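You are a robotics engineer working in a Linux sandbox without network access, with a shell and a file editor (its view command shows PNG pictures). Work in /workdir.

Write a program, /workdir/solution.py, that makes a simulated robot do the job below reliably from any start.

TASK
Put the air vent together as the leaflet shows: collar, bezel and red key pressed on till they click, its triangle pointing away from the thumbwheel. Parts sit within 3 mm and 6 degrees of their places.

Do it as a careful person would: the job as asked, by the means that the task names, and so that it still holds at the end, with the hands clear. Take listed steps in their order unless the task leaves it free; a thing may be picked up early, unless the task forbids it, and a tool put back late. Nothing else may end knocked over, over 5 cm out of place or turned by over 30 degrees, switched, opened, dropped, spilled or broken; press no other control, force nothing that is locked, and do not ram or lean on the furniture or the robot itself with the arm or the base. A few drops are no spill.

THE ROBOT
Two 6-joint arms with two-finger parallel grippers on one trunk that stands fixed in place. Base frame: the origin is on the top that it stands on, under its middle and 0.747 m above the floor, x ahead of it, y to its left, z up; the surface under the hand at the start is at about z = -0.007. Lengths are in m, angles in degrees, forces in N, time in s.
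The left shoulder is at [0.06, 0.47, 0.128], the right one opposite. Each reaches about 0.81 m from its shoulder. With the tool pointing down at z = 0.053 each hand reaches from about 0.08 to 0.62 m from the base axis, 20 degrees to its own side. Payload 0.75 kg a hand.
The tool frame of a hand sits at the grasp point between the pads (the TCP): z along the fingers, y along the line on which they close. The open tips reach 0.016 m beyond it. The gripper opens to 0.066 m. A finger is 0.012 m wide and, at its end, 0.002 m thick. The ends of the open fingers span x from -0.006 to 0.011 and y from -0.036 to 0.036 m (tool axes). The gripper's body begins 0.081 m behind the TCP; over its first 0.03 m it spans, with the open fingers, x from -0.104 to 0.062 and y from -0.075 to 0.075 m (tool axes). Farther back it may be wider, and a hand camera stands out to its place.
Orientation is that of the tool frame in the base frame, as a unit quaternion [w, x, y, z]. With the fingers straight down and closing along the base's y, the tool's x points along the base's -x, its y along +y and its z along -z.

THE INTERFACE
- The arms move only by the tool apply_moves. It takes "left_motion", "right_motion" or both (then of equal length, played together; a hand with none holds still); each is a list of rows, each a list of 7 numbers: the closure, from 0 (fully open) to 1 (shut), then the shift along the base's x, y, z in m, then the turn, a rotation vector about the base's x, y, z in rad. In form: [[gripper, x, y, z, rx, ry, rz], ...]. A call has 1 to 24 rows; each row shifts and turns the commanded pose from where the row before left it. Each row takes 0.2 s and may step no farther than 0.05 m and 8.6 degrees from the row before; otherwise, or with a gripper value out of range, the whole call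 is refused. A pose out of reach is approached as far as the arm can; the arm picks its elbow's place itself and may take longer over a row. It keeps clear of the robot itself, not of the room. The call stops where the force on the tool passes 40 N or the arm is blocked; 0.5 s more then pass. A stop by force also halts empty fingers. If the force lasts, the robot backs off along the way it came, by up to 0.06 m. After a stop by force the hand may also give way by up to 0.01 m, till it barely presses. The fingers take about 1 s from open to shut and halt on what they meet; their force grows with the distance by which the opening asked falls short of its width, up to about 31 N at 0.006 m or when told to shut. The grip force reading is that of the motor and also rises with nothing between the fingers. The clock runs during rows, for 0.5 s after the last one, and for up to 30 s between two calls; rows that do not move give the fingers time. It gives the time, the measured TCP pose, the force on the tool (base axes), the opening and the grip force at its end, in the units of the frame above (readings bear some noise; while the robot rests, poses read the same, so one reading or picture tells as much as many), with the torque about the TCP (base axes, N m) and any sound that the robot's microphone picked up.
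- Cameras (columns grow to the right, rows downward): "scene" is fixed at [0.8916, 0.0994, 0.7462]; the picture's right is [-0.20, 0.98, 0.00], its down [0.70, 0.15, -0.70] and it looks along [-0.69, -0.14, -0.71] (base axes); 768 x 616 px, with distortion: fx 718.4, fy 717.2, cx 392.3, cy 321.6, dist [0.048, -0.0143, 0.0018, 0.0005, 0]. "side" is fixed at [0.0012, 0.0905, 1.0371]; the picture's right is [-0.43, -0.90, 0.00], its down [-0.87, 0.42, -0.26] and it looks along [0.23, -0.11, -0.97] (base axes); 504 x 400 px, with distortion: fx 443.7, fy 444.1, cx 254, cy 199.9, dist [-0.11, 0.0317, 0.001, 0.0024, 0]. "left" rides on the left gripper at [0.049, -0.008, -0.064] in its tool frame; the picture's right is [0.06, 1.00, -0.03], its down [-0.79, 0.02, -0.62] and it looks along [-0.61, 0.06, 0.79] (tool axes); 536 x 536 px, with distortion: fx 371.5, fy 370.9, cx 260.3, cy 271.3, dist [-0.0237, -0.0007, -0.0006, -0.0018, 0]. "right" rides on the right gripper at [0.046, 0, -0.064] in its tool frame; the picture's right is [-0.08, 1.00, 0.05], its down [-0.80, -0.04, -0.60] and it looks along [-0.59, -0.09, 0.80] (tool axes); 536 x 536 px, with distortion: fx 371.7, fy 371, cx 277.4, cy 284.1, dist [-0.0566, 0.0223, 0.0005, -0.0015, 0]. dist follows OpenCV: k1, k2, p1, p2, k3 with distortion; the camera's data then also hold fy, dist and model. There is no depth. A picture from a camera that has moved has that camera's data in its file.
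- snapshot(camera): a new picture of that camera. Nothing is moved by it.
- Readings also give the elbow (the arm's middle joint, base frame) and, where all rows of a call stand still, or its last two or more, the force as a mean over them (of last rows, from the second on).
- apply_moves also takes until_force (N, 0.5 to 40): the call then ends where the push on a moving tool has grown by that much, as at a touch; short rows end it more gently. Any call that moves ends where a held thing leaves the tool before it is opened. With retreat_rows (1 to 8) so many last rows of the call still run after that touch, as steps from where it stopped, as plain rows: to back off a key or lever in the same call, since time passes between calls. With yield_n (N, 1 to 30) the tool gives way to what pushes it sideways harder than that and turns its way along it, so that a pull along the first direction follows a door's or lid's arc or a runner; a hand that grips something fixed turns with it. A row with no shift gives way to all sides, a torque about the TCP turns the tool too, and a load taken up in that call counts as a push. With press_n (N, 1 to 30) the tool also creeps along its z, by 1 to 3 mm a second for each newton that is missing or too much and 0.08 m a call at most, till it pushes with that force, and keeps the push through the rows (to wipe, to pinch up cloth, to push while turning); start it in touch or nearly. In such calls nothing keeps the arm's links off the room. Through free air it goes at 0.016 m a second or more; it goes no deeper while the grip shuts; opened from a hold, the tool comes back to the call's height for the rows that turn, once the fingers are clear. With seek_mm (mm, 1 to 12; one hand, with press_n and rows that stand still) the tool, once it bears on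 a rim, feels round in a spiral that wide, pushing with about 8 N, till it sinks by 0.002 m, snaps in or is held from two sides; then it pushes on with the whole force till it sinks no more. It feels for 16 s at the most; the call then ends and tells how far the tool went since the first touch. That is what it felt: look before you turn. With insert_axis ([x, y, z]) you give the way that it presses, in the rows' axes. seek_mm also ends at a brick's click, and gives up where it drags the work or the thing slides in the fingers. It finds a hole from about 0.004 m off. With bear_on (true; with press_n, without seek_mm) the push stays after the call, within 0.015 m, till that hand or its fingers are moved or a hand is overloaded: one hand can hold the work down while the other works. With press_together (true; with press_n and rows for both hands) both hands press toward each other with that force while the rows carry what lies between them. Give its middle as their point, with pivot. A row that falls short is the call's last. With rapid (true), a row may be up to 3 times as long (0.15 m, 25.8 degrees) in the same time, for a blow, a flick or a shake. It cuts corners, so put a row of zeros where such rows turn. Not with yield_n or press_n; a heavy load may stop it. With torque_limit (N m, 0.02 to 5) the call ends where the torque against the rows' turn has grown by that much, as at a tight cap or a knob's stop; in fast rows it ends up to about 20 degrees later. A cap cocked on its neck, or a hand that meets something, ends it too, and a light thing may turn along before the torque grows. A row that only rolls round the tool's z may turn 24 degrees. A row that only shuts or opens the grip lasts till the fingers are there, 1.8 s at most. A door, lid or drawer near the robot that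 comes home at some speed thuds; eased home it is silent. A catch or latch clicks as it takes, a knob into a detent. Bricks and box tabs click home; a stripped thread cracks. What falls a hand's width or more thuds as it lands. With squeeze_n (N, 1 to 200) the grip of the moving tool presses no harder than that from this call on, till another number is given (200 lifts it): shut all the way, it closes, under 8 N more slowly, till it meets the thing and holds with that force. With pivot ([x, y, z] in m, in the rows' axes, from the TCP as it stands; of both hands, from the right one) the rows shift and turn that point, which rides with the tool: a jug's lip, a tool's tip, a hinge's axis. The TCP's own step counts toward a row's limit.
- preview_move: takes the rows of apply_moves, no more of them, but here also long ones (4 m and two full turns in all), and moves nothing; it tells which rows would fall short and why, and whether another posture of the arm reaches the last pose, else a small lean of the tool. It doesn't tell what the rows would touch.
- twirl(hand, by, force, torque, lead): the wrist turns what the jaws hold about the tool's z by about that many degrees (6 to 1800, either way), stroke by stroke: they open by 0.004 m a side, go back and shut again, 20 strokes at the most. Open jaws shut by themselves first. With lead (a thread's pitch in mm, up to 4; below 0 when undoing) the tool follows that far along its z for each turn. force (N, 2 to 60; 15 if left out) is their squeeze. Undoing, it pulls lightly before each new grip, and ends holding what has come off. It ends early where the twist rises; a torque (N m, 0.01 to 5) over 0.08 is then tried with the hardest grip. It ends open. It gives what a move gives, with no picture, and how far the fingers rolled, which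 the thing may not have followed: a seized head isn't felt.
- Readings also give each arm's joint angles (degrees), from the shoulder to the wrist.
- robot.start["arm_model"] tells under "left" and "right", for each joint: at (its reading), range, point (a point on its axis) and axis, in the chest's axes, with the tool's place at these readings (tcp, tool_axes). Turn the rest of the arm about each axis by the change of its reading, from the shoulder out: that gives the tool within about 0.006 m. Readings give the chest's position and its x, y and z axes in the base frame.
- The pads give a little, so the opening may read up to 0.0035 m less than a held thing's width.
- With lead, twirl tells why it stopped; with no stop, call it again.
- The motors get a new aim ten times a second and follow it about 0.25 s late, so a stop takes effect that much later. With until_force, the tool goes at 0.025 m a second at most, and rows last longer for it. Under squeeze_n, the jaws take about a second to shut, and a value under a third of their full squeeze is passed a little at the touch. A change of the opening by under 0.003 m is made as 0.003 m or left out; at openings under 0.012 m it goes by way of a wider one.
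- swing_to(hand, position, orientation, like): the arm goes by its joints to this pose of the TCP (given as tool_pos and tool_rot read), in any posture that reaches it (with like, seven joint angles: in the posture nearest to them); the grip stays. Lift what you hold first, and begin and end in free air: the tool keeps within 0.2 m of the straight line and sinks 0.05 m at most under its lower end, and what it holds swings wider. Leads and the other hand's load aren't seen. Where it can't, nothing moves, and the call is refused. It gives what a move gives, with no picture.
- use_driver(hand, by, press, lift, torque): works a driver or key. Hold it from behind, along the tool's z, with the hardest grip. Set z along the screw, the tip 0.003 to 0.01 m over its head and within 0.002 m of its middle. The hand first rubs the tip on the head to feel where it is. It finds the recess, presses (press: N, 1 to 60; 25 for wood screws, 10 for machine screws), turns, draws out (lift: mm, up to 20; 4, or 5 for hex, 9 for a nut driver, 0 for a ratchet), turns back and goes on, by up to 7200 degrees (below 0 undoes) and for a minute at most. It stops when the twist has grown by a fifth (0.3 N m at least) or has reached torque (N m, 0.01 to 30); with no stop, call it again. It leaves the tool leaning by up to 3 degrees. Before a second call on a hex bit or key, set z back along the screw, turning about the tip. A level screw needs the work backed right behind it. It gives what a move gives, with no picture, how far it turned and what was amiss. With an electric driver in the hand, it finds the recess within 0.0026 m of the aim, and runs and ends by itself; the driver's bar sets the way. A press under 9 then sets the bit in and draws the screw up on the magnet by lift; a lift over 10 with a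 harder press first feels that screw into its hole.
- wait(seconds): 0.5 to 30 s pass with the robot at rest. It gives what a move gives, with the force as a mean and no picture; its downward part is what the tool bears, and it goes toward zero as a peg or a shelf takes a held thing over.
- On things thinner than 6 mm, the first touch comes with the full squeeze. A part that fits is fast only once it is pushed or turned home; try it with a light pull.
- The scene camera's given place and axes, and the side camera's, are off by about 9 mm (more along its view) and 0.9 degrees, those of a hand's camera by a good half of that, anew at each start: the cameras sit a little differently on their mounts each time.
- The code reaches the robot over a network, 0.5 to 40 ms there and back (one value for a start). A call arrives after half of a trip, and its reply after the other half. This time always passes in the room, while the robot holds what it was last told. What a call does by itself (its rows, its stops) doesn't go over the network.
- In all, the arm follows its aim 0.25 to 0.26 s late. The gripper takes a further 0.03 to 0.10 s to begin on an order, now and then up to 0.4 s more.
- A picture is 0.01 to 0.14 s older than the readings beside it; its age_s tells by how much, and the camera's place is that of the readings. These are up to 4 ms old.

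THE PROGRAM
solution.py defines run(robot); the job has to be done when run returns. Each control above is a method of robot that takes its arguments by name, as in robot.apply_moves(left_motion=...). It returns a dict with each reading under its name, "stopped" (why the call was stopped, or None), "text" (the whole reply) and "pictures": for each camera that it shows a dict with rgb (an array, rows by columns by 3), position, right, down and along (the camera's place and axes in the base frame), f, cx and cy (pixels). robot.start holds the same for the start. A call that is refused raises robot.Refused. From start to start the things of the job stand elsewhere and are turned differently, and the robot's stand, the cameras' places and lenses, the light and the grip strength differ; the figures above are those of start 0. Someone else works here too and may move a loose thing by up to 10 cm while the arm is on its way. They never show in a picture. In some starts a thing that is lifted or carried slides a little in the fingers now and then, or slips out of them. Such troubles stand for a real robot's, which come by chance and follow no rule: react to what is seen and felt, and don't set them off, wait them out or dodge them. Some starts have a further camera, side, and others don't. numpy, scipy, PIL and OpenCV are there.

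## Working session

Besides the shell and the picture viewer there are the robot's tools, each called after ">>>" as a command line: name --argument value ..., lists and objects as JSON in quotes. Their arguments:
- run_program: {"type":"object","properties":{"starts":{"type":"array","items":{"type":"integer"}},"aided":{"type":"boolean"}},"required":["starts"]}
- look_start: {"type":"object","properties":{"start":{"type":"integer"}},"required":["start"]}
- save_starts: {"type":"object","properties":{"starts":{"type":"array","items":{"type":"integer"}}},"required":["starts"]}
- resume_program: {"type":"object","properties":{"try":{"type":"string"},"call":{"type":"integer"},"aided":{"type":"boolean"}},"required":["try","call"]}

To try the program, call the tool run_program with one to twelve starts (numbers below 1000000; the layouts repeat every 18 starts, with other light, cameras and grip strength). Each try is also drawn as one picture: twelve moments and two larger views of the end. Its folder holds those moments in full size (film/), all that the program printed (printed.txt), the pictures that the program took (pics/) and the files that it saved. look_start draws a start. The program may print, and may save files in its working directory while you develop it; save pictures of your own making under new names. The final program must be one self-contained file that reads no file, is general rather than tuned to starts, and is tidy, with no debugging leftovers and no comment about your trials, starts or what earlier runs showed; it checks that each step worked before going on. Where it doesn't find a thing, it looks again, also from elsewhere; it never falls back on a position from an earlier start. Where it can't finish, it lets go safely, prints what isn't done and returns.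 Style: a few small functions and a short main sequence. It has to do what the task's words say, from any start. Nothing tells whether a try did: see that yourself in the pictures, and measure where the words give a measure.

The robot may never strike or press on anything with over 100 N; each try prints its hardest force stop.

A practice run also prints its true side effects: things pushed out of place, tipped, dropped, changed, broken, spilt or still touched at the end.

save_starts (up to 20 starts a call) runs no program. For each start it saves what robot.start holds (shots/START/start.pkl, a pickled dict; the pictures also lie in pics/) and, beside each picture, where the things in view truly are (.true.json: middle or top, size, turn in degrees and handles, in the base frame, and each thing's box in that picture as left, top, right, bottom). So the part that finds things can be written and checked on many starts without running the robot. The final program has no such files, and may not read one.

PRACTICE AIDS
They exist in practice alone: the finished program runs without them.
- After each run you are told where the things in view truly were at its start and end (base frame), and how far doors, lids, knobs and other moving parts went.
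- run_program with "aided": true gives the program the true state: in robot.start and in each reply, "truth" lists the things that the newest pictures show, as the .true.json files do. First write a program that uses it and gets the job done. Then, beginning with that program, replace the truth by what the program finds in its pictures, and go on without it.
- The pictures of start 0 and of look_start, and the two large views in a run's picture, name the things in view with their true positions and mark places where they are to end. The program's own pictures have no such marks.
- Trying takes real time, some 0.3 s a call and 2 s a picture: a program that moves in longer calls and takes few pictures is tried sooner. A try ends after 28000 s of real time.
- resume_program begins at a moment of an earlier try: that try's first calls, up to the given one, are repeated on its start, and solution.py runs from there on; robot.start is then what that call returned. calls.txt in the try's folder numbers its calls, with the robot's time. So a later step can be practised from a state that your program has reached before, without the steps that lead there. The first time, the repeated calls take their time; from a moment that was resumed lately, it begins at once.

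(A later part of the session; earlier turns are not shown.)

View /workdir/runs/054_start441/film.png

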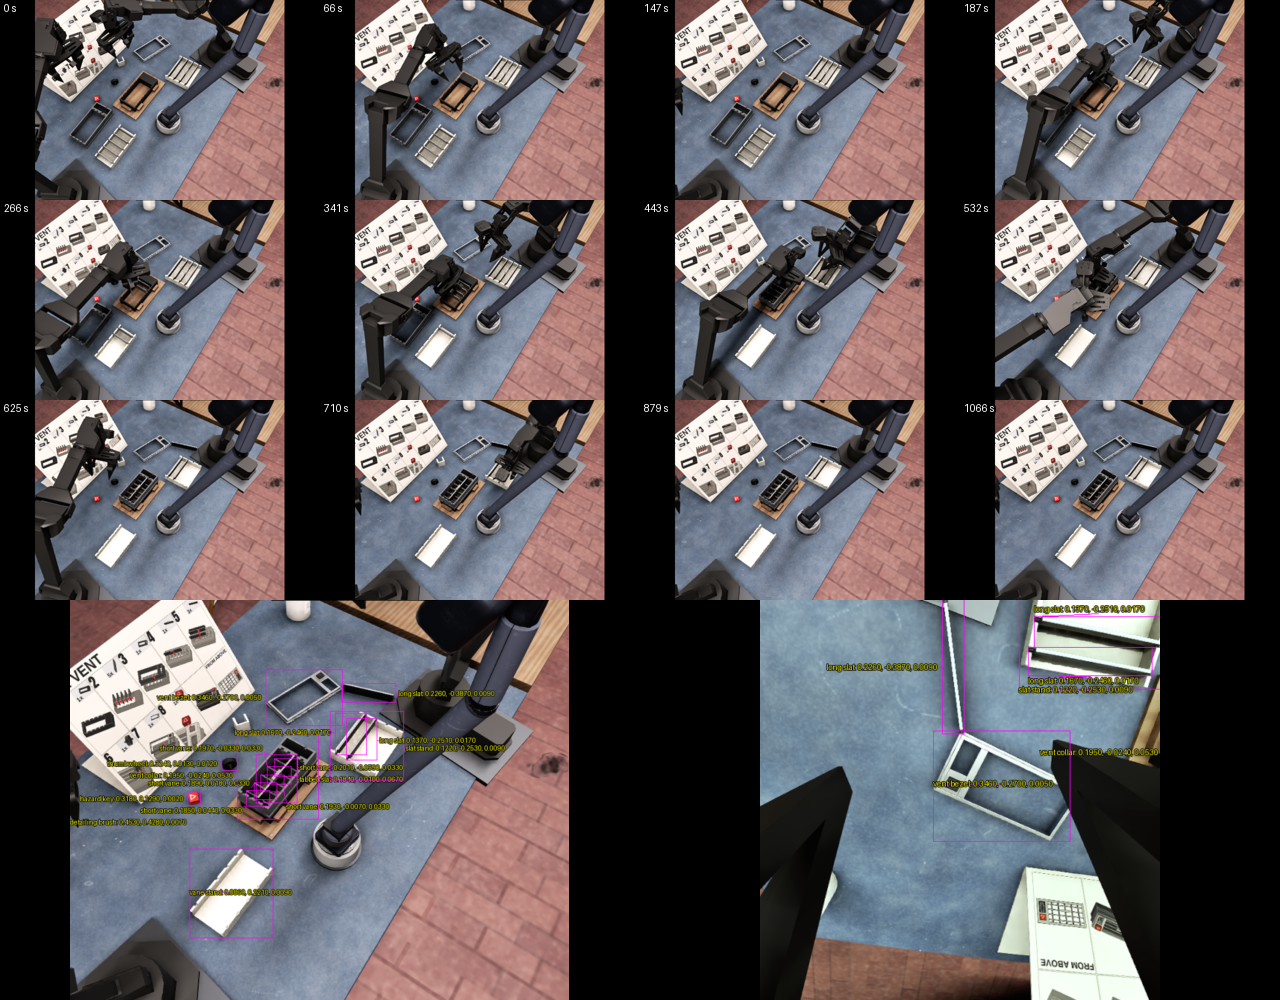

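```bash
cd /workdir && cat src/a_geom.py src/b_parts.py src/d_kin.py src/e_fingers.py src/f_arm.py
```

```text
"""Puts the air vent together: vanes, collar, slats, thumbwheel, bezel, red key.

Every thing is a model made of boxes whose edges are fitted to the pictures. The hands are steered by what their own
cameras see, since the arms' readings are too rough for the fits. Lengths are in mm, poses are 4 x 4 matrices.
"""
import collections
import contextlib
import itertools
import re

import cv2
import numpy as np
from numpy.linalg import inv, norm
from scipy.optimize import least_squares
from scipy.spatial.transform import Rotation


# ---------------------------------------------------------------- poses

def pose(at=(0, 0, 0), yaw=0.0, pitch=0.0, roll=0.0):
    T = np.eye(4)
    T[:3, :3] = Rotation.from_euler("ZYX", [yaw, pitch, roll], degrees=True).as_matrix()
    T[:3, 3] = at
    return T


def from_step(step):
    """The pose for a shift and a rotation vector (rad)."""
    T = np.eye(4)
    T[:3, :3] = Rotation.from_rotvec(step[3:]).as_matrix()
    T[:3, 3] = step[:3]
    return T


def to_step(T):
    return np.r_[T[:3, 3], Rotation.from_matrix(T[:3, :3]).as_rotvec()]


def gap(start, end):
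    """Shift and rotation vector from one pose to another, in the axes in which both are given."""
    return np.r_[end[:3, 3] - start[:3, 3], Rotation.from_matrix(end[:3, :3] @ start[:3, :3].T).as_rotvec()]


def moved(T, step):
    out = from_step(np.r_[0, 0, 0, step[3:]]) @ T
    out[:3, 3] = T[:3, 3] + step[:3]
    return out


def raised(T, by):
    return pose((0, 0, by)) @ T


def stretched(T, by):
    return pose(T[:3, 3] * (by - 1)) @ T


def apart(one, other):
    """The distance and the angle (degrees) between two poses."""
    step = gap(one, other)
    return norm(step[:3]), np.degrees(norm(step[3:]))


def apply(T, points):
    return np.asarray(points) @ T[:3, :3].T + T[:3, 3]


def yaw_of(T):
    return np.degrees(np.arctan2(T[1, 0], T[0, 0]))


def unit(v):
    return v / (norm(v, axis=-1, keepdims=True) + 1e-9)


# ---------------------------------------------------------------- the things, at their nominal size

ACROSS = pose(yaw=90)
VANE_SLOTS, SLAT_SLOTS = (-69, -43, -17, 9, 35), (-27, -9, 9, 27)
VANE_RACK, SLAT_RACK = (-64, -32, 0, 32, 64), (-45, -15, 15, 45)
PIN_DEPTH = 3.3  # of a pin's axis under the top of the wall that bears it


def stand(half, length, notches):
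    return (twice(comb(length, (half - 5, half), (0, 28), notches, "white"))
            + box(length, half - 5, (0, 3.3), "shaded")).at(ACROSS)


SKIRT = frame((92.8, 43.8), (90, 41), (0, 7.6), "grey")
SLAT = (box(66, 2, (8.7, 10.7), "chrome") + box(66, 1.5, (-17.3, 8.7), "black") + twice(box((66, 72), 2, 2, "black")))
SHAPES = {
    "housing": union(comb(90, (36 * s, 41 * s), (0, 36), VANE_SLOTS, "black") for s in (-1, 1))
    + box((-90, -85), 36, (0, 36), "black") + box((51, 90), 36, (0, 36), "black") + box(118, 66, (-8, 0), "wood")
    + twice(union(box(xs, ys, (0, 15), "wood")
                  for xs, ys in (((90, 102.6), 24.8), ((42, 78), (41, 53.6)), ((-42, -78), (41, 53.6))))),
    "vane stand": stand(41, 80, VANE_RACK),
    "slat stand": stand(73, 61, SLAT_RACK),
    "vane": box(35, 1.6, (-17.3, 10.7), "grey") + twice(box((35, 40), 2, 2, "grey")),
    "slat": SLAT,
    "tabbed slat": box(14.4, 4, (5, 16.7), "chrome") + SLAT,
    "collar": twice(box(90, (36, 41), (5, 36), "grey")) + SKIRT
    + union(comb(36, (-x - 5, -x), (5, 36), notches, "grey").at(ACROSS)
            for x, notches in ((-90, SLAT_SLOTS), (51, SLAT_SLOTS), (56, (-14,)), (85, (-14,)))),
    "thumbwheel": drum(6, 17, 24, "black") + drum(11, 4.5, 8, "black") + box(16, 2, 2, "black"),
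    "bezel": frame((90, 41), (85, 36), (5, 14), "chrome") + frame((92.8, 43.8), (90, 41), (0, 7.6), "chrome")
    + box((51, 61), 36, (5, 14), "chrome") + box((61, 85), (5.6, 36), (5, 14), "chrome")
    + box((64.2, 81.8), (14.7, 29.3), (14, 19), "black"),
    "key": union(box(6.5, (3, 4.6), (12.4, 13), "white").at(pose((0, -1.5, 0), yaw)) for yaw in (60, 180, 300))
    + box(12, 10.5, (5, 12.9), "red") + frame((12, 10.5), (9, 7.5), (0, 5), "red"),
    "leaflet": box(210, (0, 3), (0, 303), "white").at(pose(roll=-30)),
}
BLADES = ("vane", "slat", "tabbed slat")
ONE_WAY = ("housing", "collar", "bezel", "key")  # the others are alike from both ends
# The leaflet's steps: each part with its seat on the housing.
STEPS = ([("vane", pose((x, 0, 32.7), 90)) for x in VANE_SLOTS] + [("collar", pose((0, 0, 31)))]
         + [("tabbed slat" if y == -9 else "slat", pose((-17, y, 63.7))) for y in (-9, -27, 9, 27)]
         + [("thumbwheel", pose((73, -14, 63.7))), ("bezel", pose((0, 0, 62.2))), ("key", pose((73, 22, 76.3)))])

# ---------------------------------------------------------------- an arm's joints

DOWN = pose(pitch=180)


class Chain:
    """The six joints of an arm (rad), after the robot's own arm model."""

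    def __init__(self, start, side):
        model = start["arm_model"][side]
        self.used = [i for i, axis in enumerate(model["axis"]) if any(axis)]
        chest = pose(1000 * np.array(start["chest position"]))
        self.axes = unit(np.array(model["axis"])[self.used])
        self.points = apply(chest, 1000 * np.array(model["point"])[self.used])
        self.rest, self.ranges = (np.radians(model[key])[self.used] for key in ("at", "range"))
        self.tool = chest @ pose(1000 * np.array(model["tcp"]))
        self.tool[:3, :3] = Rotation.from_matrix(np.transpose(model["tool_axes"])).as_matrix()
        T, J, (_, shoulder, elbow, _, wrist, _) = self.forward(np.zeros(6))
        self.lengths = norm(np.diff([shoulder, elbow, wrist, T[:3, 3]], axis=0), axis=1)
        self.crook, self.senses = np.arcsin(unit(elbow - shoulder)[0]), np.sign(J[3:].sum(0))

    def forward(self, joints):
        """The tool's pose, how it moves with each joint, and where the joints are."""
        T, points, axes = np.eye(4), [], []
        turns = Rotation.from_rotvec(self.axes * (joints - self.rest)[:, None]).as_matrix()
        for point, axis, turn in zip(self.points, self.axes, turns):
            points.append(apply(T, point))
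            axes.append(T[:3, :3] @ axis)
            T[:3, 3] += T[:3, :3] @ (point - turn @ point)
            T[:3, :3] = T[:3, :3] @ turn
        T, points, axes = T @ self.tool, np.array(points), np.array(axes)
        return T, np.c_[np.cross(axes, T[:3, 3] - points), axes].T, points

    def inverse(self, T):
        """The joints that put the tool at T with the elbow up. Out of reach, the elbow comes out stretched."""
        upper, fore, hand = self.lengths
        x, y, z = T[:3, 3] - hand * T[:3, 2] - self.points[1]
        waist, slope, span = np.arctan2(y, x), np.arctan2(np.hypot(x, y), z), norm([x, y, z])
        a, b = (np.arccos(min((m * m + span * span - n * n) / (2 * m * span), 1))
                for m, n in ((upper, fore), (fore, upper)))
        wrist = Rotation.from_euler("ZY", [waist, slope + b]).inv() * Rotation.from_matrix(T[:3, :3])
        return np.r_[waist, slope - a - self.crook, a + b + self.crook, wrist.as_euler("ZYZ")] * self.senses

# ---------------------------------------------------------------- the robot's own shape

TIP = pose((3.3, 0, 16))  # between the fingertips, in the tool's frame
GRIPPER = (box((-35, 40), 75, (-111, -81), "black") + box((-104, 62), 25, (-135, -78), "black")
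           + box(35, 35, (-220, -111), "black") + box((40, 62), 12, (-78, -56), "black"))
ROBOT = (drum(23, 46, 8, "black").at(pose((0, 0, 22), pitch=90)) + box(28, 36, (45, 100), "black")
         + box((-60, 20), 22, (100, 600), "black")
         + union((box((-142, 162), 102, (-10, 10), "black") + box((-110, 122), 62, (0, 150), "black"))
                 .at(pose((0, y, 0))) for y in (-470, 470)))


def finger(side, width, back):
    """The corners of a finger's section, this far behind its tip, in the tool's frame."""
    tip = np.array([(x, y, 16) for x in (-1.7, 8.3) for y in (0, 1.5)])
    root = np.array([(x, y, -24) for x in (-16, 16) for y in (3.9, 19.4)])
    return (tip + (root - tip) * back / 40 + [0, width / 2, 0]) * [1, side, 1]


def hide_fingers(view, tool, width):
    for side in (-1, 1):
        corners = apply(inv(view.pose) @ tool, np.r_[finger(side, width, 0), finger(side, width, 80)])
        if corners[:4, 2].min() > 30:
            hull = cv2.convexHull(np.int32(view.project(corners)))
            cv2.fillConvexPoly(view.mask, hull, 0)
            cv2.polylines(view.mask, [hull], True, 0, 7)


def fit_mount(view, mount, width):
    """The camera's pose in the tool's frame, from the outline of the dark fingers."""
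    T, prior = view.pose @ inv(mount), inv(doubt(2, 0.1))
    for search in (10, 8, 5, 3, 2, 1.5, 1.5):
        points, normals = [], []
        for side in (-1, 1):
            corners = np.r_[finger(side, width, 0), finger(side, width, 30)]
            pixels = motion(view, T, corners)[0]
            hull = cv2.convexHull(np.float32(pixels), returnPoints=False)[:, 0]
            for a, b in zip(hull, np.roll(hull, -1)):
                n = int(norm(pixels[b] - pixels[a]) / 2) * (min(a, b) < 4)
                points += list(np.linspace(corners[a], corners[b], n))
                normals += [unit(pixels[b] - pixels[a])[::-1] * [1, -1]] * n
        (pixels, J), normals = motion(view, T, np.array(points)), np.array(normals)
        miss, clear = nearest_edges(view, pixels, normals, np.tile([1.0, 0], (len(points), 1)), search)
        J = (J * normals[..., None]).sum(1)
        weighted = J.T * clear / (1 + (miss / search) ** 2) ** 2 / 3
        T = moved(T, np.linalg.solve(weighted @ J + prior, weighted @ miss + prior @ gap(T, view.pose @ inv(mount))))
    return Fit(inv(T) @ view.pose, np.mean((np.abs(miss) < 1.5) & (clear > 0.3)), len(points))


# ---------------------------------------------------------------- moving an arm

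TOUCH = 12  # N; the joints' friction alone stays under this
STIFFNESS = 1000 * np.array([43, 265, 227, 10, 37, 10])  # of the joints, in N mm per rad


class Trouble(Exception):
    """A step did not work."""


def latch_sounds(reply):
    return re.findall("snap|click|pop", str(reply.get("heard")))


class Arm:
    """One arm. Its pose is the tool's true one, as far as the offsets of the joints' readings are known.

    A joint hangs off its aim by its sag, which is learnt as it moves, and follows the aim only after some play.
    """

    def __init__(self, robot, side, sounds):
        self.robot, self.side, self.sounds, self.chain = robot, side, sounds, Chain(robot.start, side)
        self.offsets, self.drift, self.closure = np.zeros(6), np.zeros(6), 0.0
        self.play = np.radians([0.15, 0.7, 0.43, 0.15, 0.2, 0.15])
        self.mount = inv(self.take_in(robot.start)) @ View(robot.start["pictures"][side]).pose
        self.aim = self.joints + self.sag(self.joints)

    @property
    def pose(self):
        return self.chain.forward(self.joints + self.offsets)[0]

    def sag(self, joints):
        reach = norm((self.chain.forward(joints)[2][4] - self.chain.points[1])[:2])
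        return np.radians([0, -0.0028 * (reach - 250), -0.45, 0, -0.1, 0]) + self.drift

    def take_in(self, reply):
        T = pose(1000 * np.array(reply[self.side + "_tool_pos"]))
        T[:3, :3] = Rotation.from_quat(np.roll(reply[self.side + "_tool_rot"], -1)).as_matrix()
        self.joints, self.width = self.chain.inverse(T), 1000 * reply[self.side + "_gripper_width"]
        self.force, self.posture = np.array(reply[self.side + "_force"]), list(reply[self.side + "_joint angles"])
        return T

    def aims(self, path):
        return [joints - self.offsets + self.sag(joints) for joints in path]

    def steps(self, aims):
        poses = [self.chain.forward(aim)[0] for aim in [self.aim] + aims]
        return [gap(a, b) / [1000, 1000, 1000, 1, 1, 1] for a, b in zip(poses, poses[1:])]

    def may_follow(self, path):
        rows = [[0.5, *step] for step in self.steps(self.aims(path))]
        return "short" not in self.robot.preview_move(**{self.side + "_motion": rows})["text"]

    def send(self, aims):
        rows = []
        for step in self.steps(aims):
            n = int(max(norm(step[:3]) / 0.035, norm(step[3:]) / 0.14)) + 1
            rows += [[self.closure, *step / n]] * n
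        self.aim = aims[-1]
        for first in range(0, len(rows), 24):
            reply = self.robot.apply_moves(**{self.side + "_motion": rows[first:first + 24]})
            self.take_in(reply)
            self.sounds += latch_sounds(reply)
            if reply["stopped"] or "out of reach" in reply["text"]:
                self.aim = self.joints.copy()
                raise Trouble(f"the {self.side} arm did not get there ({reply['stopped'] or 'out of reach'})")

    def restate_aim(self):
        """Gives the robot the aim outright, in free air. Rows only shift it, and a stop leaves it in doubt."""
        T = self.chain.forward(self.aim)[0]
        position, turn = (T[:3, 3] / 1000).tolist(), np.roll(Rotation.from_matrix(T[:3, :3]).as_quat(), 1).tolist()
        with contextlib.suppress(self.robot.Refused):
            self.take_in(self.robot.swing_to(hand=self.side, position=position, orientation=turn, like=self.posture))

    def follow(self, path):
        """Goes through a list of true joint angles."""
        self.drift *= 0.5
        aims = self.aims(path)
        aims[-1] += self.play * np.clip((path[-1] - path[-2]) / 0.01, -1, 1)
        self.send(aims[1:] + aims[-1:])

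    def nudge(self, target, push=None):
        """One short move toward a pose. The smallest corrections are left to the wrist, which sticks least.

        With a push (force and torque), the hand also bears on what it touches, and lets that guide it.
        """
        T, J, _ = self.chain.forward(self.joints + self.offsets)
        step, guided = self.chain.inverse(target) - self.chain.inverse(T), push is not None
        load, free = J.T @ push / STIFFNESS if guided else 0, np.abs(step) > np.radians([0.1, 0.15, 0.15, -1, -1, 0.2])
        J[3:] *= 40
        step[free], step[~free] = np.linalg.lstsq(J[:, free], J @ step, rcond=None)[0], 0
        way, goal = np.sign(step) * (np.abs(step) > np.radians(0.07)), self.joints + step
        self.send([goal + self.sag(goal) + way * self.play + load])
        gain = np.array([0, 0.4, 0.4, 0, 0, 0]) if guided else 0.4
        self.drift = np.clip(self.drift + gain * (goal - self.joints), -0.025, 0.025)

    def glide(self, target, within=0.6, push=None):
        """Goes straight to a pose nearby in short steps. It ends early where it comes down on something."""
        start, step, heard = self.pose, gap(self.pose, target), len(self.sounds)
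        shares = np.linspace(0, 1, int(max(norm(step[:3]) / 6, norm(step[3:]) / 0.1)) + 2)[1:]
        for share in [*shares, *[1] * (5 if push is None else 2)]:
            self.nudge(self.level_with(moved(start, share * step)), push)
            if self.force[2] > TOUCH:
                self.drift[1:3] = 0
            if (norm(gap(self.pose, self.level_with(target)) * [1, 1, 0.6, 30, 30, 50]) < within
                    or step[2] < 2 and (self.force[2] > TOUCH or self.sounds[heard:])):
                break

    def level_with(self, T):
        """The pose at the hand's own height, if that is near enough: the heavy joints would only hunt about it."""
        above = self.pose[2, 3] - T[2, 3]
        return raised(T, above) if -2.2 < above < 1 else T

    def rise(self, by):
        self.glide(raised(self.pose, by), 4, np.zeros(6))

    def relax(self):
        """Stops pushing on whatever the hand has met."""
        self.drift[:] = 0
        self.send([self.joints + self.sag(self.joints)])

    def open_to(self, width):
        self.closure = float(np.clip(1 - width / 66, 0, 1))
        self.send([self.aim] * 2)
```

```bash
cd /workdir && cat src/g_bench.py src/h_find.py
```

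```text
# ---------------------------------------------------------------- what is known about the bench

class Spot:
    """A pose on a thing, in a hand or, with no base, in the room."""

    def __init__(self, place, base=None):
        self.place, self.base = place, base

    @property
    def pose(self):
        return self.base.pose @ self.place if self.base else self.place

    @property
    def upright(self):
        return self.pose[2, 2] > 0.75

    def put(self, T, base=None):
        self.place, self.base = inv(base.pose) @ T if base else T, base


class Thing(Spot):
    """A shape at a spot. A part remembers its slot in its stand, and the moves that were begun with it."""

    def __init__(self, kind, scale, place=np.eye(4), base=None):
        super().__init__(stretched(place, scale), base)
        self.kind, self.shape, self.tried = kind, SHAPES[kind].scaled(scale), []
        self.slot = base and Spot(self.place, base)


class Bench:
    """The arms and the things, with the size of the parts and the height of the table at this start."""

    def __init__(self, robot):
        self.robot, self.sounds = robot, []
        self.arms = [Arm(robot, side, self.sounds) for side in ("left", "right")]
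        self.scale, self.table, self.things, self.housing, self.cameras = 1.0, 0.0, [], None, {}

    @property
    def latches(self):
        """How many more latches were heard to take during this step than to come undone."""
        return len(self.sounds) - 2 * self.sounds.count("pop")

    @property
    def clicked(self):
        return any(sound != "pop" for sound in self.sounds)

    def other(self, arm):
        return self.arms[arm is self.arms[0]]

    def loose(self, kind):
        return next(t for t in self.things if t.kind == kind and t.base is not self.housing)

    def loaded(self, thing):
        """The shape of a thing with all that it bears."""
        load = [t.shape.at(t.place) for t in self.things if t.base is thing]
        return union([thing.shape] + load) if load else thing.shape

    def around(self, thing, T):
        """The shape of everything else that is near a thing when it stands at T."""
        return union(t.shape.at(t.pose) for t in self.things if thing not in (t, t.base) and apart(t.pose, T)[0] < 250)

    def room(self, thing, T):
        """How far each edge point of a thing at T would be from all other things."""
        return (self.around(thing, T) + ROBOT).distance(apply(T, thing.shape.edges()[0][::3]))

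    def picture(self, camera):
        reply = self.robot.snapshot(camera=camera)
        self.sounds += latch_sounds(reply)
        view = View(reply["pictures"][camera])
        view.camera, view.pose = camera, self.cameras.get(camera, view.pose)
        for arm in self.arms:
            hide_fingers(view, arm.pose, arm.width)
        return view

    def look(self, arm):
        self.cameras[arm.side] = arm.pose @ arm.mount
        return self.picture(arm.side)

    def aligned(self, views):
        """Those pictures that show the vent, with their cameras' poses corrected on it."""
        vent, good = self.housing, []
        for view in views:
            spread = doubt(2.5, 0.5) if view.camera in self.cameras else doubt(18, 0.9)
            found = fit([view], self.loaded(vent), vent.pose, spread, self.around(vent, vent.pose))
            if found.score > 0.5:
                view.pose = self.cameras[view.camera] = vent.pose @ inv(found.pose) @ view.pose
                good.append(view)
        return good

    def update(self, thing, views, spread, least=0.55):
        """Refits a thing near where it is thought to be, and tells whether it is there."""
        found = fit(views, self.loaded(thing), thing.pose, spread, self.around(thing, thing.pose))
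        if found.score > least:
            thing.put(found.pose, thing.base)
        return found.score > least

    def obstacles(self, *ignored):
        return (union(t.shape.at(t.pose) for t in self.things if t not in ignored and t.base not in self.arms)
                + ROBOT + box(900, 900, (-50, self.table), "table"))

    def route(self, arm, target):
        """The joints that lift the hand, swing it over clear of everything, and lower it to the target."""
        blocks = self.obstacles() + GRIPPER.at(self.other(arm).pose)
        points = np.vstack([GRIPPER.edges()[0][::6], TIP[:3, 3]]
                           + [apply(t.place, t.shape.edges()[0][::8]) for t in self.things if t.base is arm])
        rise, fall = (climb(arm, T, self.table + 180) for T in (arm.pose, target))
        tucked = [np.r_[ends[-1][0], np.radians([-10, 105, 0, 85]), ends[-1][5]] for ends in (rise, fall)]
        ways = [spaced([rise[-1], *via, fall[-1]]) for via in ([], [np.mean(tucked, axis=0)], tucked)]
        rooms = [min(25, *(blocks.distance(apply(arm.chain.forward(q)[0], points)).min() for q in way)) for way in ways]
        return rise + ways[np.argmax(rooms)][1:-1] + fall[::-1]

    def travel(self, arm, target):
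        arm.follow(self.route(arm, target))

    def allows(self, arm, T):
        """Whether the robot lets the hand come so near to its own body, and a little nearer."""
        if ROBOT.distance(apply(T, GRIPPER.edges()[0][::6])).min() > 70:
            return True
        nearby = [arm.chain.inverse(pose((x, y, -4)) @ T) for x in (-3, 3) for y in (-3, 3)]
        path = self.route(arm, T)
        return arm.may_follow(path[::len(path) // 19 + 1] + nearby)

    def park(self, arm):
        if apart(arm.pose, perch(arm, 26, 220))[0] > 30:
            self.travel(arm, perch(arm, 26, 220))
            arm.restate_aim()


def reaches(arm, T, bend=27):
    """Whether the arm can put the tool there with its elbow bent by this much and room left in every joint."""
    joints = arm.chain.inverse(T)
    return (bend < np.degrees(joints[2]) < 160 and np.degrees(joints[4]) > 15
            and np.all((joints > arm.chain.ranges[:, 0] + 0.08) & (joints < arm.chain.ranges[:, 1] - 0.08)))


def climb(arm, T, height):
    """The joints on the way straight up from a pose, to this height or as far as the arm gets."""
    poses = [raised(T, by) for by in np.arange(0, max(height - T[2, 3], 1), 20)]
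    return [arm.chain.inverse(P) for P in poses[:1] + list(itertools.takewhile(lambda P: reaches(arm, P), poses[1:]))]


def spaced(path):
    legs = [np.linspace(a, b, int(np.abs(b - a).max() / 0.13) + 2) for a, b in zip(path, path[1:])]
    return path[:1] + [joints for leg in legs for joints in leg[1:]]


def perch(arm, turn, out, height=280, pitch=15):
    """A pose high over the table, turned this far inward about the arm's shoulder."""
    return pose((*arm.chain.points[1][:2], 0), turn * arm.chain.senses[0]) @ pose((out, 0, height), 0, pitch) @ DOWN


def vantage(arm, spot, distance, yaw=0, pitch=0, lean=0):
    """A pose from which the hand's camera sees a spot; the angles count from the arm's own line to it."""
    bearing = np.degrees(np.arctan2(*(spot - arm.chain.points[1])[1::-1]))
    return (pose(spot, bearing, -lean) @ pose(yaw=yaw, pitch=pitch) @ DOWN
            @ pose(distance * np.array([0.45, 0, -0.89]) - arm.mount[:3, 3]))


def first_free(bench, arm, poses):
    """The first of these poses that the arm reaches, well clear of everything, or None."""
    blocks, points = bench.obstacles(), np.vstack([GRIPPER.edges()[0][::6], finger(1, 66, 0), finger(-1, 66, 0)])
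    return next((T for T in poses if reaches(arm, T, 40) and blocks.distance(apply(T, points)).min() > 35), None)


# ---------------------------------------------------------------- finding the things, and calibrating

OVERVIEWS = ((92, 250), (70, 260), (48, 250), (26, 220))
CLOSER_VIEWS = ((80, 130, 230, 30), (35, 130, 230, 30), (84, 350, 190, 15), (98, 300, 190, 15), (62, 420, 220, 12),
                (44, 400, 220, 12), (22, 380, 260, 12), (112, 220))
# The ways in which things lie on the table, the usual one first, and the heights at which a dropped part may lie.
LIES = {
    "housing": [pose((0, 0, 8))],
    "vane": [pose((0, 0, 2), roll=90)], "slat": [pose((0, 0, 2), roll=90)], "tabbed slat": [pose((0, 0, 3), roll=94)],
    "thumbwheel": [pose((0, 0, 17)), pose((0, 0, 14.4), pitch=56), pose((0, 0, 16), pitch=28)],
    "key": [pose(), pose((0, 0, 13), pitch=180)]
    + [pose((0, 0, 10.5 if by % 180 else 12), pitch=90) @ pose(yaw=by) for by in (0, 90, 180, 270)],
}
LEDGES = (0, 10, 32, 52, 80)


def survey(bench, perches):
    """Pictures of the table from both hands."""
    views = []
    for arm in bench.arms:
        bench.park(bench.other(arm))
        arm.closure = 0.0
        for numbers in perches:
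            bench.travel(arm, perch(arm, *numbers))
            views.append((arm, arm.joints, bench.look(arm)))
    return views


def posed(shots):
    for arm, joints, view in shots:
        view.pose = arm.chain.forward(joints + arm.offsets)[0] @ arm.mount
    return [view for _, _, view in shots]


def fixed_views(bench):
    """Pictures from the room's cameras, whose poses are corrected on the housing once that is known."""
    for arm in bench.arms:
        bench.park(arm)
    views = [bench.picture(name) for name in ("scene", "side") if name in bench.robot.start["pictures"]]
    return bench.aligned(views) if bench.housing else views


def search(views, shape, height, spread, yaws):
    """The poses at which one or other of these pictures seems to show a shape."""
    hints = sorted((hint for view in views for hint in sweep(view, shape, height, yaws)[:2]), key=lambda h: -h[0])
    for _, view, rough in hints[:7]:
        rough = fit([view], shape, rough, spread, count=1).pose
        for T in [rough @ pose(yaw=by) for by in range(0, 360 if np.ptp(yaws) > 180 else 1, 30)]:
            found = polish([view], shape, T, T, spread)
            if found.score > 0.68:
                yield found.pose


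def support(views, shape, T, others):
    """How well the pictures together bear out that a shape stands at T."""
    checks = [polish([view], shape, T, T, doubt(2, 0.5), others) for view in views]
    return sum(f.count * max(f.score - 0.55, 0) for f in checks)


def calibrate(bench, housing):
    """Looks at the housing from all round, to learn the joints' offsets, the cameras' mounts and the parts' size."""
    mounts, sightings = [arm.mount for arm in bench.arms], []
    given = np.r_[np.zeros(24), housing[:2, 3], 0, yaw_of(housing), 1]
    loose = np.r_[np.tile([.02, .01, .01, .05, .03, .05, 5, 5, 5, .006, .006, .006], 2), 30, 30, 8, 3, .05]

    def misses(x):
        seen = [gap(bench.arms[k].chain.forward(joints + x[12 * k:][:6])[0] @ moved(mounts[k], x[12 * k + 6:][:6])
                    @ stretched(sight, x[28]), pose(x[24:27], x[27])) for k, joints, sight in sightings]
        return np.r_[np.ravel(np.array(seen) * [2, 2, 2, 300, 300, 300]), (x - given) / loose]

    def adopt(x):
        x = least_squares(misses, x, x_scale=loose, loss="soft_l1", ftol=1e-4).x
        for k, arm in enumerate(bench.arms):
            arm.offsets, arm.mount = x[12 * k:][:6], moved(mounts[k], x[12 * k + 6:][:6])
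        return x

    x = given.copy()
    for k, arm in enumerate(bench.arms):
        bench.park(bench.other(arm))
        views = []
        for angles in ((0, -12), (0, 15), (-70, 25), (-140, 35), (-90, -10), (90, -10), (140, 35), (70, 25)):
            T = first_free(bench, arm, (vantage(arm, x[24:27] + [0, 0, 18], distance, *angles, lean)
                                        for distance in (225, 280) for lean in range(0, 45, 5)))
            if T is None:
                continue
            bench.travel(arm, T)
            view, spread = bench.look(arm), doubt(15, 3) if len(views) < 4 else doubt(6, 1.5)
            found = fit([view], SHAPES["housing"].scaled(x[28]), pose(x[24:27], x[27]), spread)
            if found.score > 0.68:
                views.append(view)
                sightings.append((k, arm.joints, stretched(inv(view.pose) @ found.pose, 1 / x[28])))
                x = adopt(x)
        if len(views) < 4:
            raise Trouble("the housing was not seen well enough to calibrate on")
        for view in views:
            view.mask[:] = 1
        found = max((fit_mount(view, arm.mount, arm.width) for view in views), key=lambda f: f.score)
        if found.score > 0.7:
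            given[12 * k + 6:][:3], loose[12 * k + 6:][:3] = gap(mounts[k], found.pose)[:3], 0.1
            x = adopt(x)
    bench.scale, bench.table = x[28], x[26] - 8 * x[28]
    bench.housing = Thing("housing", bench.scale)
    bench.housing.put(pose(x[24:27], x[27]))
    bench.things.append(bench.housing)


def candidates(bench, thing, views, height):
    """Poses at which a thing may lie this high over the table, each with a weight that favours its usual lie."""
    yaws = range(-130, -45, 6) if thing.kind == "leaflet" else range(0, 360, 9)
    tilt = 5 if height else 0.5
    spread = doubt((6, 6, 1.5 + tilt), (tilt, tilt, 4)) if bench.housing else doubt(15, 3)
    for n, lie in enumerate(stretched(lie, bench.scale) for lie in LIES.get(thing.kind, [pose()])):
        for T in search(views, bench.loaded(thing).at(lie), bench.table + height * bench.scale, spread, yaws):
            if thing.kind not in BLADES or bench.room(thing, T @ lie).min() > 2:  # any wall's edge looks like a blade
                yield T @ lie, 1 if n else 2


def locate(bench, thing, views=None):
    """Looks for a thing in the given pictures and, while in doubt, in more from elsewhere. Tells if it was found."""
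    shape, seen, found = bench.loaded(thing), [], []
    most, enough = 0, 200 if thing.kind in BLADES else 55
    for look in (lambda: views or posed(survey(bench, OVERVIEWS)), lambda: posed(survey(bench, CLOSER_VIEWS)),
                 lambda: fixed_views(bench)):
        new = look()
        seen += new
        for height in LEDGES if thing.tried and thing.kind not in BLADES else LEDGES[:1]:
            found += candidates(bench, thing, new, height)
            for T, weight in found:
                weight *= support(seen, shape, T, bench.around(thing, T))
                if weight > most:
                    most = weight
                    thing.put(T)
            if most > 2 * enough:
                return True
    return most > enough


def likeliest_tabs(views, poses):
    """Sorts the slats' poses by how much the brightness changes along their middles, as a tab makes it do."""
    points = np.array([(x, y, z) for y in (-3, 0, 3) for z in (9, 12, 15) for x in range(-24, 25, 3)])
    changes = np.zeros(len(poses))
    for view in views:
        pixels = np.vstack([view.project(apply(inv(view.pose) @ T, points)) for T in poses])
        if view.usable(pixels).all():
            brightness = np.log(read(view.red_blue, pixels[None]).sum(2) + 30).reshape(len(poses), 9, -1)
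            changes += np.abs(np.diff(brightness)).sum((1, 2))
    return [poses[i] for i in np.argsort(-changes)]


def take_stock(bench):
    """Finds the housing, calibrates on it, and finds everything else."""
    shots, housing = survey(bench, OVERVIEWS), Thing("housing", 1)
    if not locate(bench, housing, posed(shots)):
        raise Trouble("the housing was not found")
    calibrate(bench, housing.pose)
    views = posed(shots)
    for kind in ("leaflet", "vane stand", "slat stand", "collar", "bezel", "key", "thumbwheel"):
        thing = Thing(kind, 1 if kind == "leaflet" else bench.scale, pose((0, 0, -500)))
        bench.things += [thing] + [Thing(kind.split()[0], bench.scale, pose((0, y, 28 - PIN_DEPTH)), thing)
                                   for y in {"vane stand": VANE_RACK, "slat stand": SLAT_RACK}.get(kind, ())]
        if not locate(bench, thing, views):
            raise Trouble(f"the {kind} was not found")
    slats = [t for t in bench.things if t.kind == "slat"]
    for slat, T in zip(slats, likeliest_tabs(views, [t.pose for t in slats])):
        slat.place = slat.slot.place = inv(slat.base.pose) @ T
    slats[0].kind, slats[0].shape = "tabbed slat", SHAPES["tabbed slat"].scaled(bench.scale)
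    fixed_views(bench)
```

```bash
cd /workdir && cat src/i_work.py src/j_handle.py
```

```text
# ---------------------------------------------------------------- planning a move

# Where the fingertips may go on a part, closing along that pose's y, and the part's width there.
GRIPS = {
    "vane": [(pose((0, 0, -4)), 3.2)],
    "slat": [(pose((x, 0, 0)), 4) for x in (-28, 28)],
    "tabbed slat": [(pose((0, 0, 6)), 8)],
    "collar": [(pose((8, y, 20)), 5) for y in (-38.5, 38.5)],
    "thumbwheel": [(pose((0, 0, 8.5), 90), 12)],
    "bezel": [(pose((18, y, 5.5)), 7.8) for y in (39.9, -39.9)],
    "key": [(pose((0, 0, 4)), 21), (pose((0, 0, 4), 90), 24)],
}
BY_THE_EDGES = pose((0, -3, -3.3), roll=-90), 28
# How a part goes in: shifts and angles (yaw, pitch, roll) counted from its seat and, once it is guided, a sideways
# push in N. The fits are closer than the arms are steady, so one end or corner goes in first and is laid against its
# wall, which then guides the rest.
HOOK = [((2.5, 4, 20), (0, 2.7, -6), None), ((2.5, 4, 8.5), (0, 2.7, -6), None),
        ((-0.5, -0.2, 8.8), (0, 2.7, -6), (-1.5, -1.5)), ((-0.6, -0.2, 6), (0, 1.35, -6), (-2.5, -2)),
        ((-0.8, -0.2, 4), (0, 0, -6), (-2, -2.5))]
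DIP = [((2, 0, 32), (0, -8, 0), None), ((2, 0, 15), (0, -8, 0), None), ((-2.5, 0, 14), (0, -8, 0), (-1.5, 0)),
       ((-1, 0, 8), (0, 0, 0), (-1.5, 0)), ((-0.5, 0, 0.3), (0, 0, 0), (0, 0)), ((1, 0, 0.5), (0, 0, 0), (1.2, 0))]
GATES = {
    "vane": [((0, 0, 26), (20, 0, 0), None), ((0, 0, 11), (20, 0, 0), None), ((0.5, 0, 10), (0, 0, 0), (0.3, 0)),
             ((1, 0, 0.3), (0, 0, 0), (0.3, 0))],
    "collar": HOOK + [((-0.8, -0.5, 2), (0, 0, -3), (-1, -2.5)), ((-0.8, -0.8, 0.5), (0, 0, 0), (-0.5, -1)),
                      ((0, 0, 0), (0, 0, 0), (0, 0))],
    "slat": DIP,
    "tabbed slat": DIP,
    "thumbwheel": [((0, 0, 25), (0, 0, 0), None), ((-0.5, 0, 14), (0, 14, 0), None), ((-0.5, 0, 7), (0, 14, 0), (0, 0)),
                   ((1.5, 0, 6), (0, 14, 0), (1.2, 0)), ((1, 0, 0.5), (0, 0, 0), (0.8, 0))],
    "bezel": HOOK + [((0.8, -0.2, 4), (0, 0, -6), (2, -1)), ((0.8, -0.5, 2), (0, 0, -3), (1.5, -2.5)),
                     ((0.8, -0.8, 0.5), (0, 0, 0), (1, -1)), ((0, 0, 0), (0, 0, 0), (0, 0))],
    "key": [((2, 2, 14), (0, 12, -12), None), ((2, 2, 3.3), (0, 12, -12), None),
            ((-0.5, -0.5, 2.8), (0, 12, -12), (-1.2, -1)), ((-0.5, -0.5, 0.5), (0, 0, 0), (-1.2, -1)),
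            ((0, 0, 0.3), (0, 0, 0), (0, 0))],
}
# The tool's pose is given in the part's frame, after a turn that swaps the part's ends or swings it on its pins.
Move = collections.namedtuple("Move", "cost arm tool width turn spot")


def gates(bench, part, spot, side):
    """The part's poses and pushes on its way into a spot, with one side or the other going first."""
    if not (spot.base and spot.upright):
        return [(raised(spot.pose, 16), None), (raised(spot.pose, 8), None), (spot.pose, np.zeros(3))]
    axes = spot.pose[:3, :2] * [1, side] * (0.5 if part.kind == "bezel" else 1)  # the bezel's shallow grip bears less
    return [(spot.pose @ pose(np.multiply(shift, [1, side, 1]) * bench.scale, *np.multiply(angles, [side, 1, side])),
             push and axes @ push) for shift, angles, push in GATES[part.kind]]


def strain(arm, T, width, blocks):
    """How awkward it is to have the hand there; infinite where it can't be done."""
    if not reaches(arm, T):
        return np.inf
    fingers = np.vstack([finger(side, width + 2, back) for side in (-1, 1) for back in (0, 5, 10, 18, 28, 40, 55)])
    near, far = (blocks.distance(apply(T, points)).min() for points in (fingers, GRIPPER.edges()[0][::6]))
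    _, _, elbow, _, _, wrist = np.degrees(arm.chain.inverse(T))
    faults = [(4 - near) / 3, 6 * (near < 0.2), (30 - far) / 8, (55 - elbow) / 10, (elbow - 142) / 4,
              (abs(wrist) - 140) / 15]
    return np.maximum(faults, 0).sum() if far > 6 else np.inf


def best_move(bench, part, start, spot, grips=None):
    """The easiest way for one hand to take a part from a pose to a spot. Grips that were tried count as harder."""
    blocks, best = bench.obstacles(part), Move(np.inf, *[None] * 5)
    way = [T for side in (1, -1) for T, push in gates(bench, part, spot, side) if push is None] + [spot.pose]
    swaps = (0,) if part.kind in ONE_WAY else (0, 180)
    swings = (0, 15, -15, 30, -30) if part.kind in BLADES and not grips else (0,)
    for swing, pitch, arm, (grip, width), flip, swap in itertools.product(
            swings, (0, 12, -12, 24, -24, 36, -36, 48, -48), bench.arms, grips or GRIPS[part.kind], (0, 180), swaps):
        tool = stretched(grip, bench.scale) @ pose((0, 0, abs(pitch) / 24), flip, pitch) @ DOWN @ inv(TIP)
        turn, cost = pose(yaw=swap, roll=swing), abs(swing) / 12 + abs(pitch) / 20 + (pitch < 0) * 0.2
        cost += 3 * (abs(pitch) > 40) + sum(m.arm is arm and np.allclose(m.tool, tool) for m in part.tried)
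        cost += 2.5 * (part.kind == "bezel" and grip[1, 3] < 0)  # it jams more easily when held on the wheel's side
        for poses in (way + [raised(way[0], 20)], [start @ turn, raised(start @ turn, 35)]):
            if cost < best.cost:
                cost += max(strain(arm, T @ tool, width * bench.scale, blocks) for T in poses)
        if cost < best.cost and all(bench.allows(arm, T @ tool) for T in (start @ turn, spot.pose)):
            best = Move(cost, arm, tool, width * bench.scale, turn, spot)
    return best


def bare_spots(bench, part):
    """Spots between the arms where a new picture shows nothing but the table."""
    blocks, reach = bench.obstacles(part), norm(part.shape.edges()[0][:, :2], axis=1).max() + 16
    middles = np.array(list(itertools.product(range(75, 450, 25), range(-120, 121, 30), [bench.table])))
    disc = np.array([(x, y, 0) for x in range(-8, 9) for y in range(-8, 9) if np.hypot(x, y) <= 8]) * reach / 8
    plain = np.zeros(len(middles), bool)
    for view in fixed_views(bench):
        pixels = view.project(apply(inv(view.pose), middles[:, None] + disc))
        colours = np.log(read(view.red_blue, pixels) + 15) @ TO_FEATURES
        even = (np.ptp(colours, axis=1) < (0.5, 0.15)).all(1)
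        plain |= even & (np.abs(colours - np.median(colours, (0, 1))) < (0.55, 0.18)).all((1, 2))
    lie = stretched(LIES.get(part.kind, [pose()])[0], bench.scale)
    return [Spot(pose(middle, yaw) @ lie) for middle in middles[plain] for yaw in (0, 90)
            if blocks.distance(middle + disc + [0, 0, 5]).min() > 4]


def free_slots(bench, part):
    """The empty slots of the vent that would take this vane or slat for a while."""
    slots = [Spot(stretched(seat, bench.scale), bench.housing) for kind, seat in STEPS if kind in part.kind]
    return [slot for slot in slots if all(apart(slot.pose, t.pose)[0] > 8 for t in bench.things)]


def next_move(bench, part, seat):
    """The move that takes a part to its seat or, where that is too far, to a spot where the other hand takes over."""
    best = best_move(bench, part, part.pose, seat)
    if best.cost > 4.5:
        for spot in (free_slots if part.kind in BLADES else bare_spots)(bench, part):
            first = best_move(bench, part, part.pose, spot)
            cost = first.cost + 2 + (first.cost + 2 < best.cost and best_move(bench, part, spot.pose, seat).cost)
            best = first._replace(cost=cost) if cost < best.cost else best
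    return best


def rolling_moves(bench, part):
    """Moves that set a fallen wheel or key down where it is, turned as far toward upright as a hand can lean."""
    points, up = apply(part.pose, part.shape.edges()[0]), part.pose[:3, 2]
    for axis in [unit(np.cross(up, [0, 0, 1]))] if up[2] > -0.9 else [*part.pose[:3, :2].T, *-part.pose[:3, :2].T]:
        turn = np.r_[0, 0, 0, axis * min(np.arccos(up[2].clip(-1)), np.radians(75))]
        middle = pose((points.min(0) + points.max(0)) / 2, np.degrees(np.arctan2(-axis[0], axis[1])))
        grip = stretched(inv(part.pose) @ moved(middle, -turn / 2) @ pose((0, 0, -2)), 1 / bench.scale)
        for yaw in range(0, 360, 60):
            roll = middle @ pose(yaw=yaw) @ inv(middle) @ moved(middle, turn) @ inv(middle)
            spot = Spot(raised(roll @ part.pose, points[:, 2].min() - apply(roll, points)[:, 2].min()))
            yield best_move(bench, part, part.pose, spot, [(grip, np.ptp(points @ axis) / bench.scale)])


def hanging_moves(bench, part):
    """Moves that lay a fallen vane or slat flat into its slot in the stand, where it swings upright."""
    for yaw in (0, 180):
        spot = Spot(part.slot.place @ pose(yaw=yaw, roll=90), part.slot.base)
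        yield best_move(bench, part, part.pose, spot, [BY_THE_EDGES])


# ---------------------------------------------------------------- handling a part

# Half the length and half the width of what a part rests on.
BEARINGS = {"vane": (38, 0), "slat": (70, 0), "tabbed slat": (70, 0), "thumbwheel": (14, 0), "collar": (90, 41),
            "bezel": (90, 41), "key": (12, 10)}
# Where the parts that click on are pressed. A frame only rocks unless both its ends are pressed.
PRESS_POINTS = {"collar": [(-84, 0, 36), (84, 0, 36)], "bezel": [(-84, 0, 14), (84, 0, 14)], "key": [(0, 0, 13)]}


def misfit(part, spot):
    """How far the part's worst end or corner is from its rest. It has play sideways, and can hardly be too low."""
    points = np.array([(x, y, 0) for x in (-1, 1) for y in (-1, 1)]) * [*BEARINGS[part.kind], 0]
    off = apply(part.pose, points) - apply(spot.pose, points)
    return max(off[:, 2].max(), (np.abs(off) * [0.7, 0.7, 0.5]).max())


def holds(move):
    return max(move.width / 2 - 0.6, move.width - 5) < move.arm.width < move.width + 3.2


def sight(bench, arm, part, shift, least):
    """Refits a part on the table, or the stand that bears it, in a picture from this hand, if it is there."""
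    spread = doubt((shift, shift, 1.5), (0.4, 0.4, shift * 0.6))
    return part.base is bench.housing or bench.update(part.base or part, [bench.look(arm)], spread, least)


def approach(bench, part, move):
    """Brings the hand over a part, looking first between wide open fingers and then from close by."""
    arm, tool = move.arm, move.turn @ move.tool
    bench.park(bench.other(arm))
    T = first_free(bench, arm, (raised(part.pose @ tool, by) for by in (100, 120, 80, 60)))
    if T is not None:
        arm.closure = 0.0
        bench.travel(arm, T)
        if not sight(bench, arm, part, 10, 0.55):
            return False
    arm.closure = 1 - (move.width + (7 if part.base is bench.housing else 11)) / 66
    bench.travel(arm, raised(part.pose @ tool, 35))
    return sight(bench, arm, part, *((3, 0.4) if T is None else (1.5, 0.3)))


def pass_on_tab(bench, rack):
    """Takes the next likeliest slat for the tabbed one."""
    slats = [t for t in bench.things if t.base is rack]
    for slat, T in zip(slats, np.roll([t.slot.place for t in slats], -1, axis=0)):
        slat.place = slat.slot.place = T


def pick(bench, part, move):
    """Grips a part and lifts it. Gives the spot where it was."""
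    arm = move.arm
    if not arm:
        raise Trouble(f"neither hand can get at the {part.kind}")
    part.tried.append(move)
    if not approach(bench, part, move):
        raise Trouble(f"the {part.kind} is not where it was")
    part.place = part.place @ move.turn
    arm.glide(raised(part.pose @ move.tool, 18), 1.5)
    arm.glide(part.pose @ move.tool)
    origin, slide = Spot(part.place, part.base), to_step(inv(arm.pose) @ part.pose @ move.tool)
    arm.open_to(0)
    if not holds(move):
        if part.kind == "tabbed slat" and part.base is part.slot.base and 1 < arm.width < 5:
            pass_on_tab(bench, part.base)
        raise Trouble(f"the fingers did not close on the {part.kind}")
    part.put(arm.pose @ from_step(slide * [1, 0, 1, 0, 1, 0]) @ inv(move.tool), arm)
    arm.rise(24)
    return origin


def observe(bench, arm, part):
    """Brings a free hand to where it sees a part from the side. From the arm's own line only the vanes show that."""
    yaws = (0,) if part.kind == "vane" else (24, 16, 8, 0)
    T = first_free(bench, arm, (vantage(arm, part.pose[:3, 3] - [0, 0, 12], 310, -yaw * arm.chain.senses[0], pitch)
                                for pitch in (-28, -20, -12) for yaw in yaws))
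    if T is not None and apart(arm.pose, T)[0] > 30:
        arm.closure = 0.0
        bench.travel(arm, T)


def fit_in_hand(bench, part, views, swing, slide):
    """Fits a held part near where it would be after swinging between the fingers by this angle."""
    tip = part.base.pose @ TIP
    T = tip @ pose(pitch=swing) @ inv(tip) @ part.pose
    return fit(views, part.shape, T, doubt(slide, (3, 6, 0.8), tip, gap(tip, T)[:3]), bench.around(part, T))


def watch(bench, part, move):
    """Refits the part in the hand, since it may have slid. A slat, held off its middle, may have swung right down."""
    arm, before, swings = move.arm, part.pose, part.kind == "slat" and part.upright
    views = [bench.look(arm)] + bench.aligned([bench.look(bench.other(arm)), bench.picture("scene")])
    fits = [fit_in_hand(bench, part, views, 0, (1.5, 0.6, 2.5))]
    if swings and fits[0].score < 0.34:
        fits += [fit_in_hand(bench, part, views, swing, (4, 0.6, 4)) for swing in (-40, -20, 0, 20, 40)]
    found = max(fits, key=lambda f: f.score)
    if not (holds(move) and found.score > 0.25):
        raise Trouble(f"the {part.kind} is not in the hand")
    part.put(found.pose, arm)
    if swings and apart(before, part.pose)[1] > 12:
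        raise Trouble("the slat has swung in the hand, and its low end may be caught")


def place(bench, part, move, spot, side):
    """Tries to bring the part in the hand into a spot, and tells whether it went in."""
    arm, entry = move.arm, gates(bench, part, spot, side)[0][0]
    try:
        bench.travel(arm, raised(entry, 12) @ inv(part.place))
        if spot.base is bench.housing:
            observe(bench, bench.other(arm), part)
        elif spot.base:
            sight(bench, arm, spot, 4, 0.45)
        watch(bench, part, move)
        for n, (T, force) in enumerate(gates(bench, part, spot, side)):
            if not bench.clicked:
                push = None if force is None else np.r_[force, np.cross(gap(arm.pose, part.pose)[:3], force)]
                arm.glide(T @ inv(part.place), 0.8 if n == 1 else 1.3, push)
        arm.relax()
        watch(bench, part, move)
    except Trouble:
        if not holds(move):
            raise
        arm.relax()
        return bench.clicked
    return bench.clicked or misfit(part, spot) < (5 if part.kind in ("collar", "bezel") else 4)


def carry(bench, part, move):
    """Takes a part to its spot, or back to where it was if it won't go in. Gives the spot where it was let go of."""
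    arm, spot, origin = move.arm, move.spot, pick(bench, part, move)
    # The bezel slides in its shallow grip, so its held side goes first, and it is gripped anew sooner.
    for side in (np.sign(move.tool[1, 3]), 1) if part.kind == "bezel" else (1, 1, -1, 1):
        if place(bench, part, move, spot, side):
            break
        arm.rise(20)
    else:
        spot = origin
        place(bench, part, move, spot, 1)
    part.put(spot.pose, spot.base)
    arm.open_to(arm.width + 8)
    arm.rise(20)
    return spot


def vent_views(bench):
    return bench.aligned([bench.look(arm) for arm in bench.arms] + [bench.picture("scene")])


def inspect(bench, part, spot):
    """Makes sure that a part which has been let go of on the vent has stayed in its spot."""
    if not bench.update(part, vent_views(bench), doubt((1.5, 1.5, 2.5), 2), 0.35) or misfit(part, spot) > 2.6:
        raise Trouble(f"the {part.kind} does not sit right")
    part.put(spot.pose, spot.base)


def tipped(bench, slat):
    views, poses = vent_views(bench), [slat.pose @ pose(roll=by) for by in (0, 45, -45, 80, -80)]
    fits = [polish(views, slat.shape, T, T, doubt(1, (4, 1, 1), T), bench.around(slat, T)) for T in poses]
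    return np.argmax([f.score for f in fits]) > 0


def pinch(bench, T, move):
    """Closes the fingers beside the tab of a slat that belongs at T, which stands it upright."""
    arm, tool = move.arm, T @ pose((28, 0, -9)) @ move.tool
    bench.park(bench.other(arm))
    arm.closure = 1 - 24 * bench.scale / 66
    bench.travel(arm, raised(tool, 35))
    for height in (18, 0):
        arm.glide(raised(tool, height), 1.5)
    for width in (5, 12):
        arm.open_to(width)
    arm.rise(24)


def straighten(bench, slat, tries=2):
    """Rights the tabbed slat if it has been knocked (the others swing back by themselves). Tells if it is upright."""
    if not tipped(bench, slat):
        return True
    if tries:
        pinch(bench, slat.pose, slat.tried[-1])
        observe(bench, bench.other(slat.tried[-1].arm), slat)
    return tries > 0 and straighten(bench, slat, tries - 1)


def pressing_pose(bench, arm, point, lean):
    """The shut fingertips on a point of the vent, with the hand leaning away from the other one."""
    yaw = yaw_of(bench.housing.pose) + 180 * (apply(inv(bench.housing.pose), arm.chain.points[1])[0] < 0)
    return pose(point, yaw, lean) @ DOWN @ inv(TIP)


def press(bench, part):
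    """Presses on a part, a little harder each time, till a latch is heard."""
    points = sorted(apply(part.pose, np.array(PRESS_POINTS[part.kind]) * bench.scale), key=lambda p: -p[1])
    arms = bench.arms if points[1:] else [min(bench.arms, key=lambda arm: norm(arm.chain.points[1] - points[0]))]
    heard = len(bench.sounds)
    for arm in bench.arms:
        bench.park(arm)
    for arm, point in zip(arms, points):
        arm.closure, T = 1.0, pressing_pose(bench, arm, point, 15 if points[1:] else 0)
        bench.travel(arm, raised(T, 22))
        for height in (10, 3):
            arm.glide(raised(T, height), 1.2)
    rests = [(arm, arm.joints + arm.sag(arm.joints)) for arm in arms]
    for force, (arm, rest) in itertools.product(range(4, 34, 4), rests):
        if not bench.sounds[heard:] and norm(arm.force) < 31:
            arm.send([rest - arm.chain.forward(rest)[1][2] * force / STIFFNESS] * 3)
    for arm, rest in rests:
        arm.send([rest] * 2)
    for arm in arms:
        arm.rise(12)


def latch(bench, part):
    """Presses a part on, if it is one that clicks, and then whatever was heard to come undone meanwhile."""
    stack = [t for t in bench.things if t.kind in PRESS_POINTS and t.base is bench.housing]
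    if part in stack and not bench.clicked:
        press(bench, part)
    for top in stack[1:] or stack:
        if "pop" in bench.sounds and bench.latches < (part in stack):
            press(bench, top)
    if bench.latches < (part in stack):
        raise Trouble("a latch has come undone" if "pop" in bench.sounds else f"the {part.kind} did not click")
```

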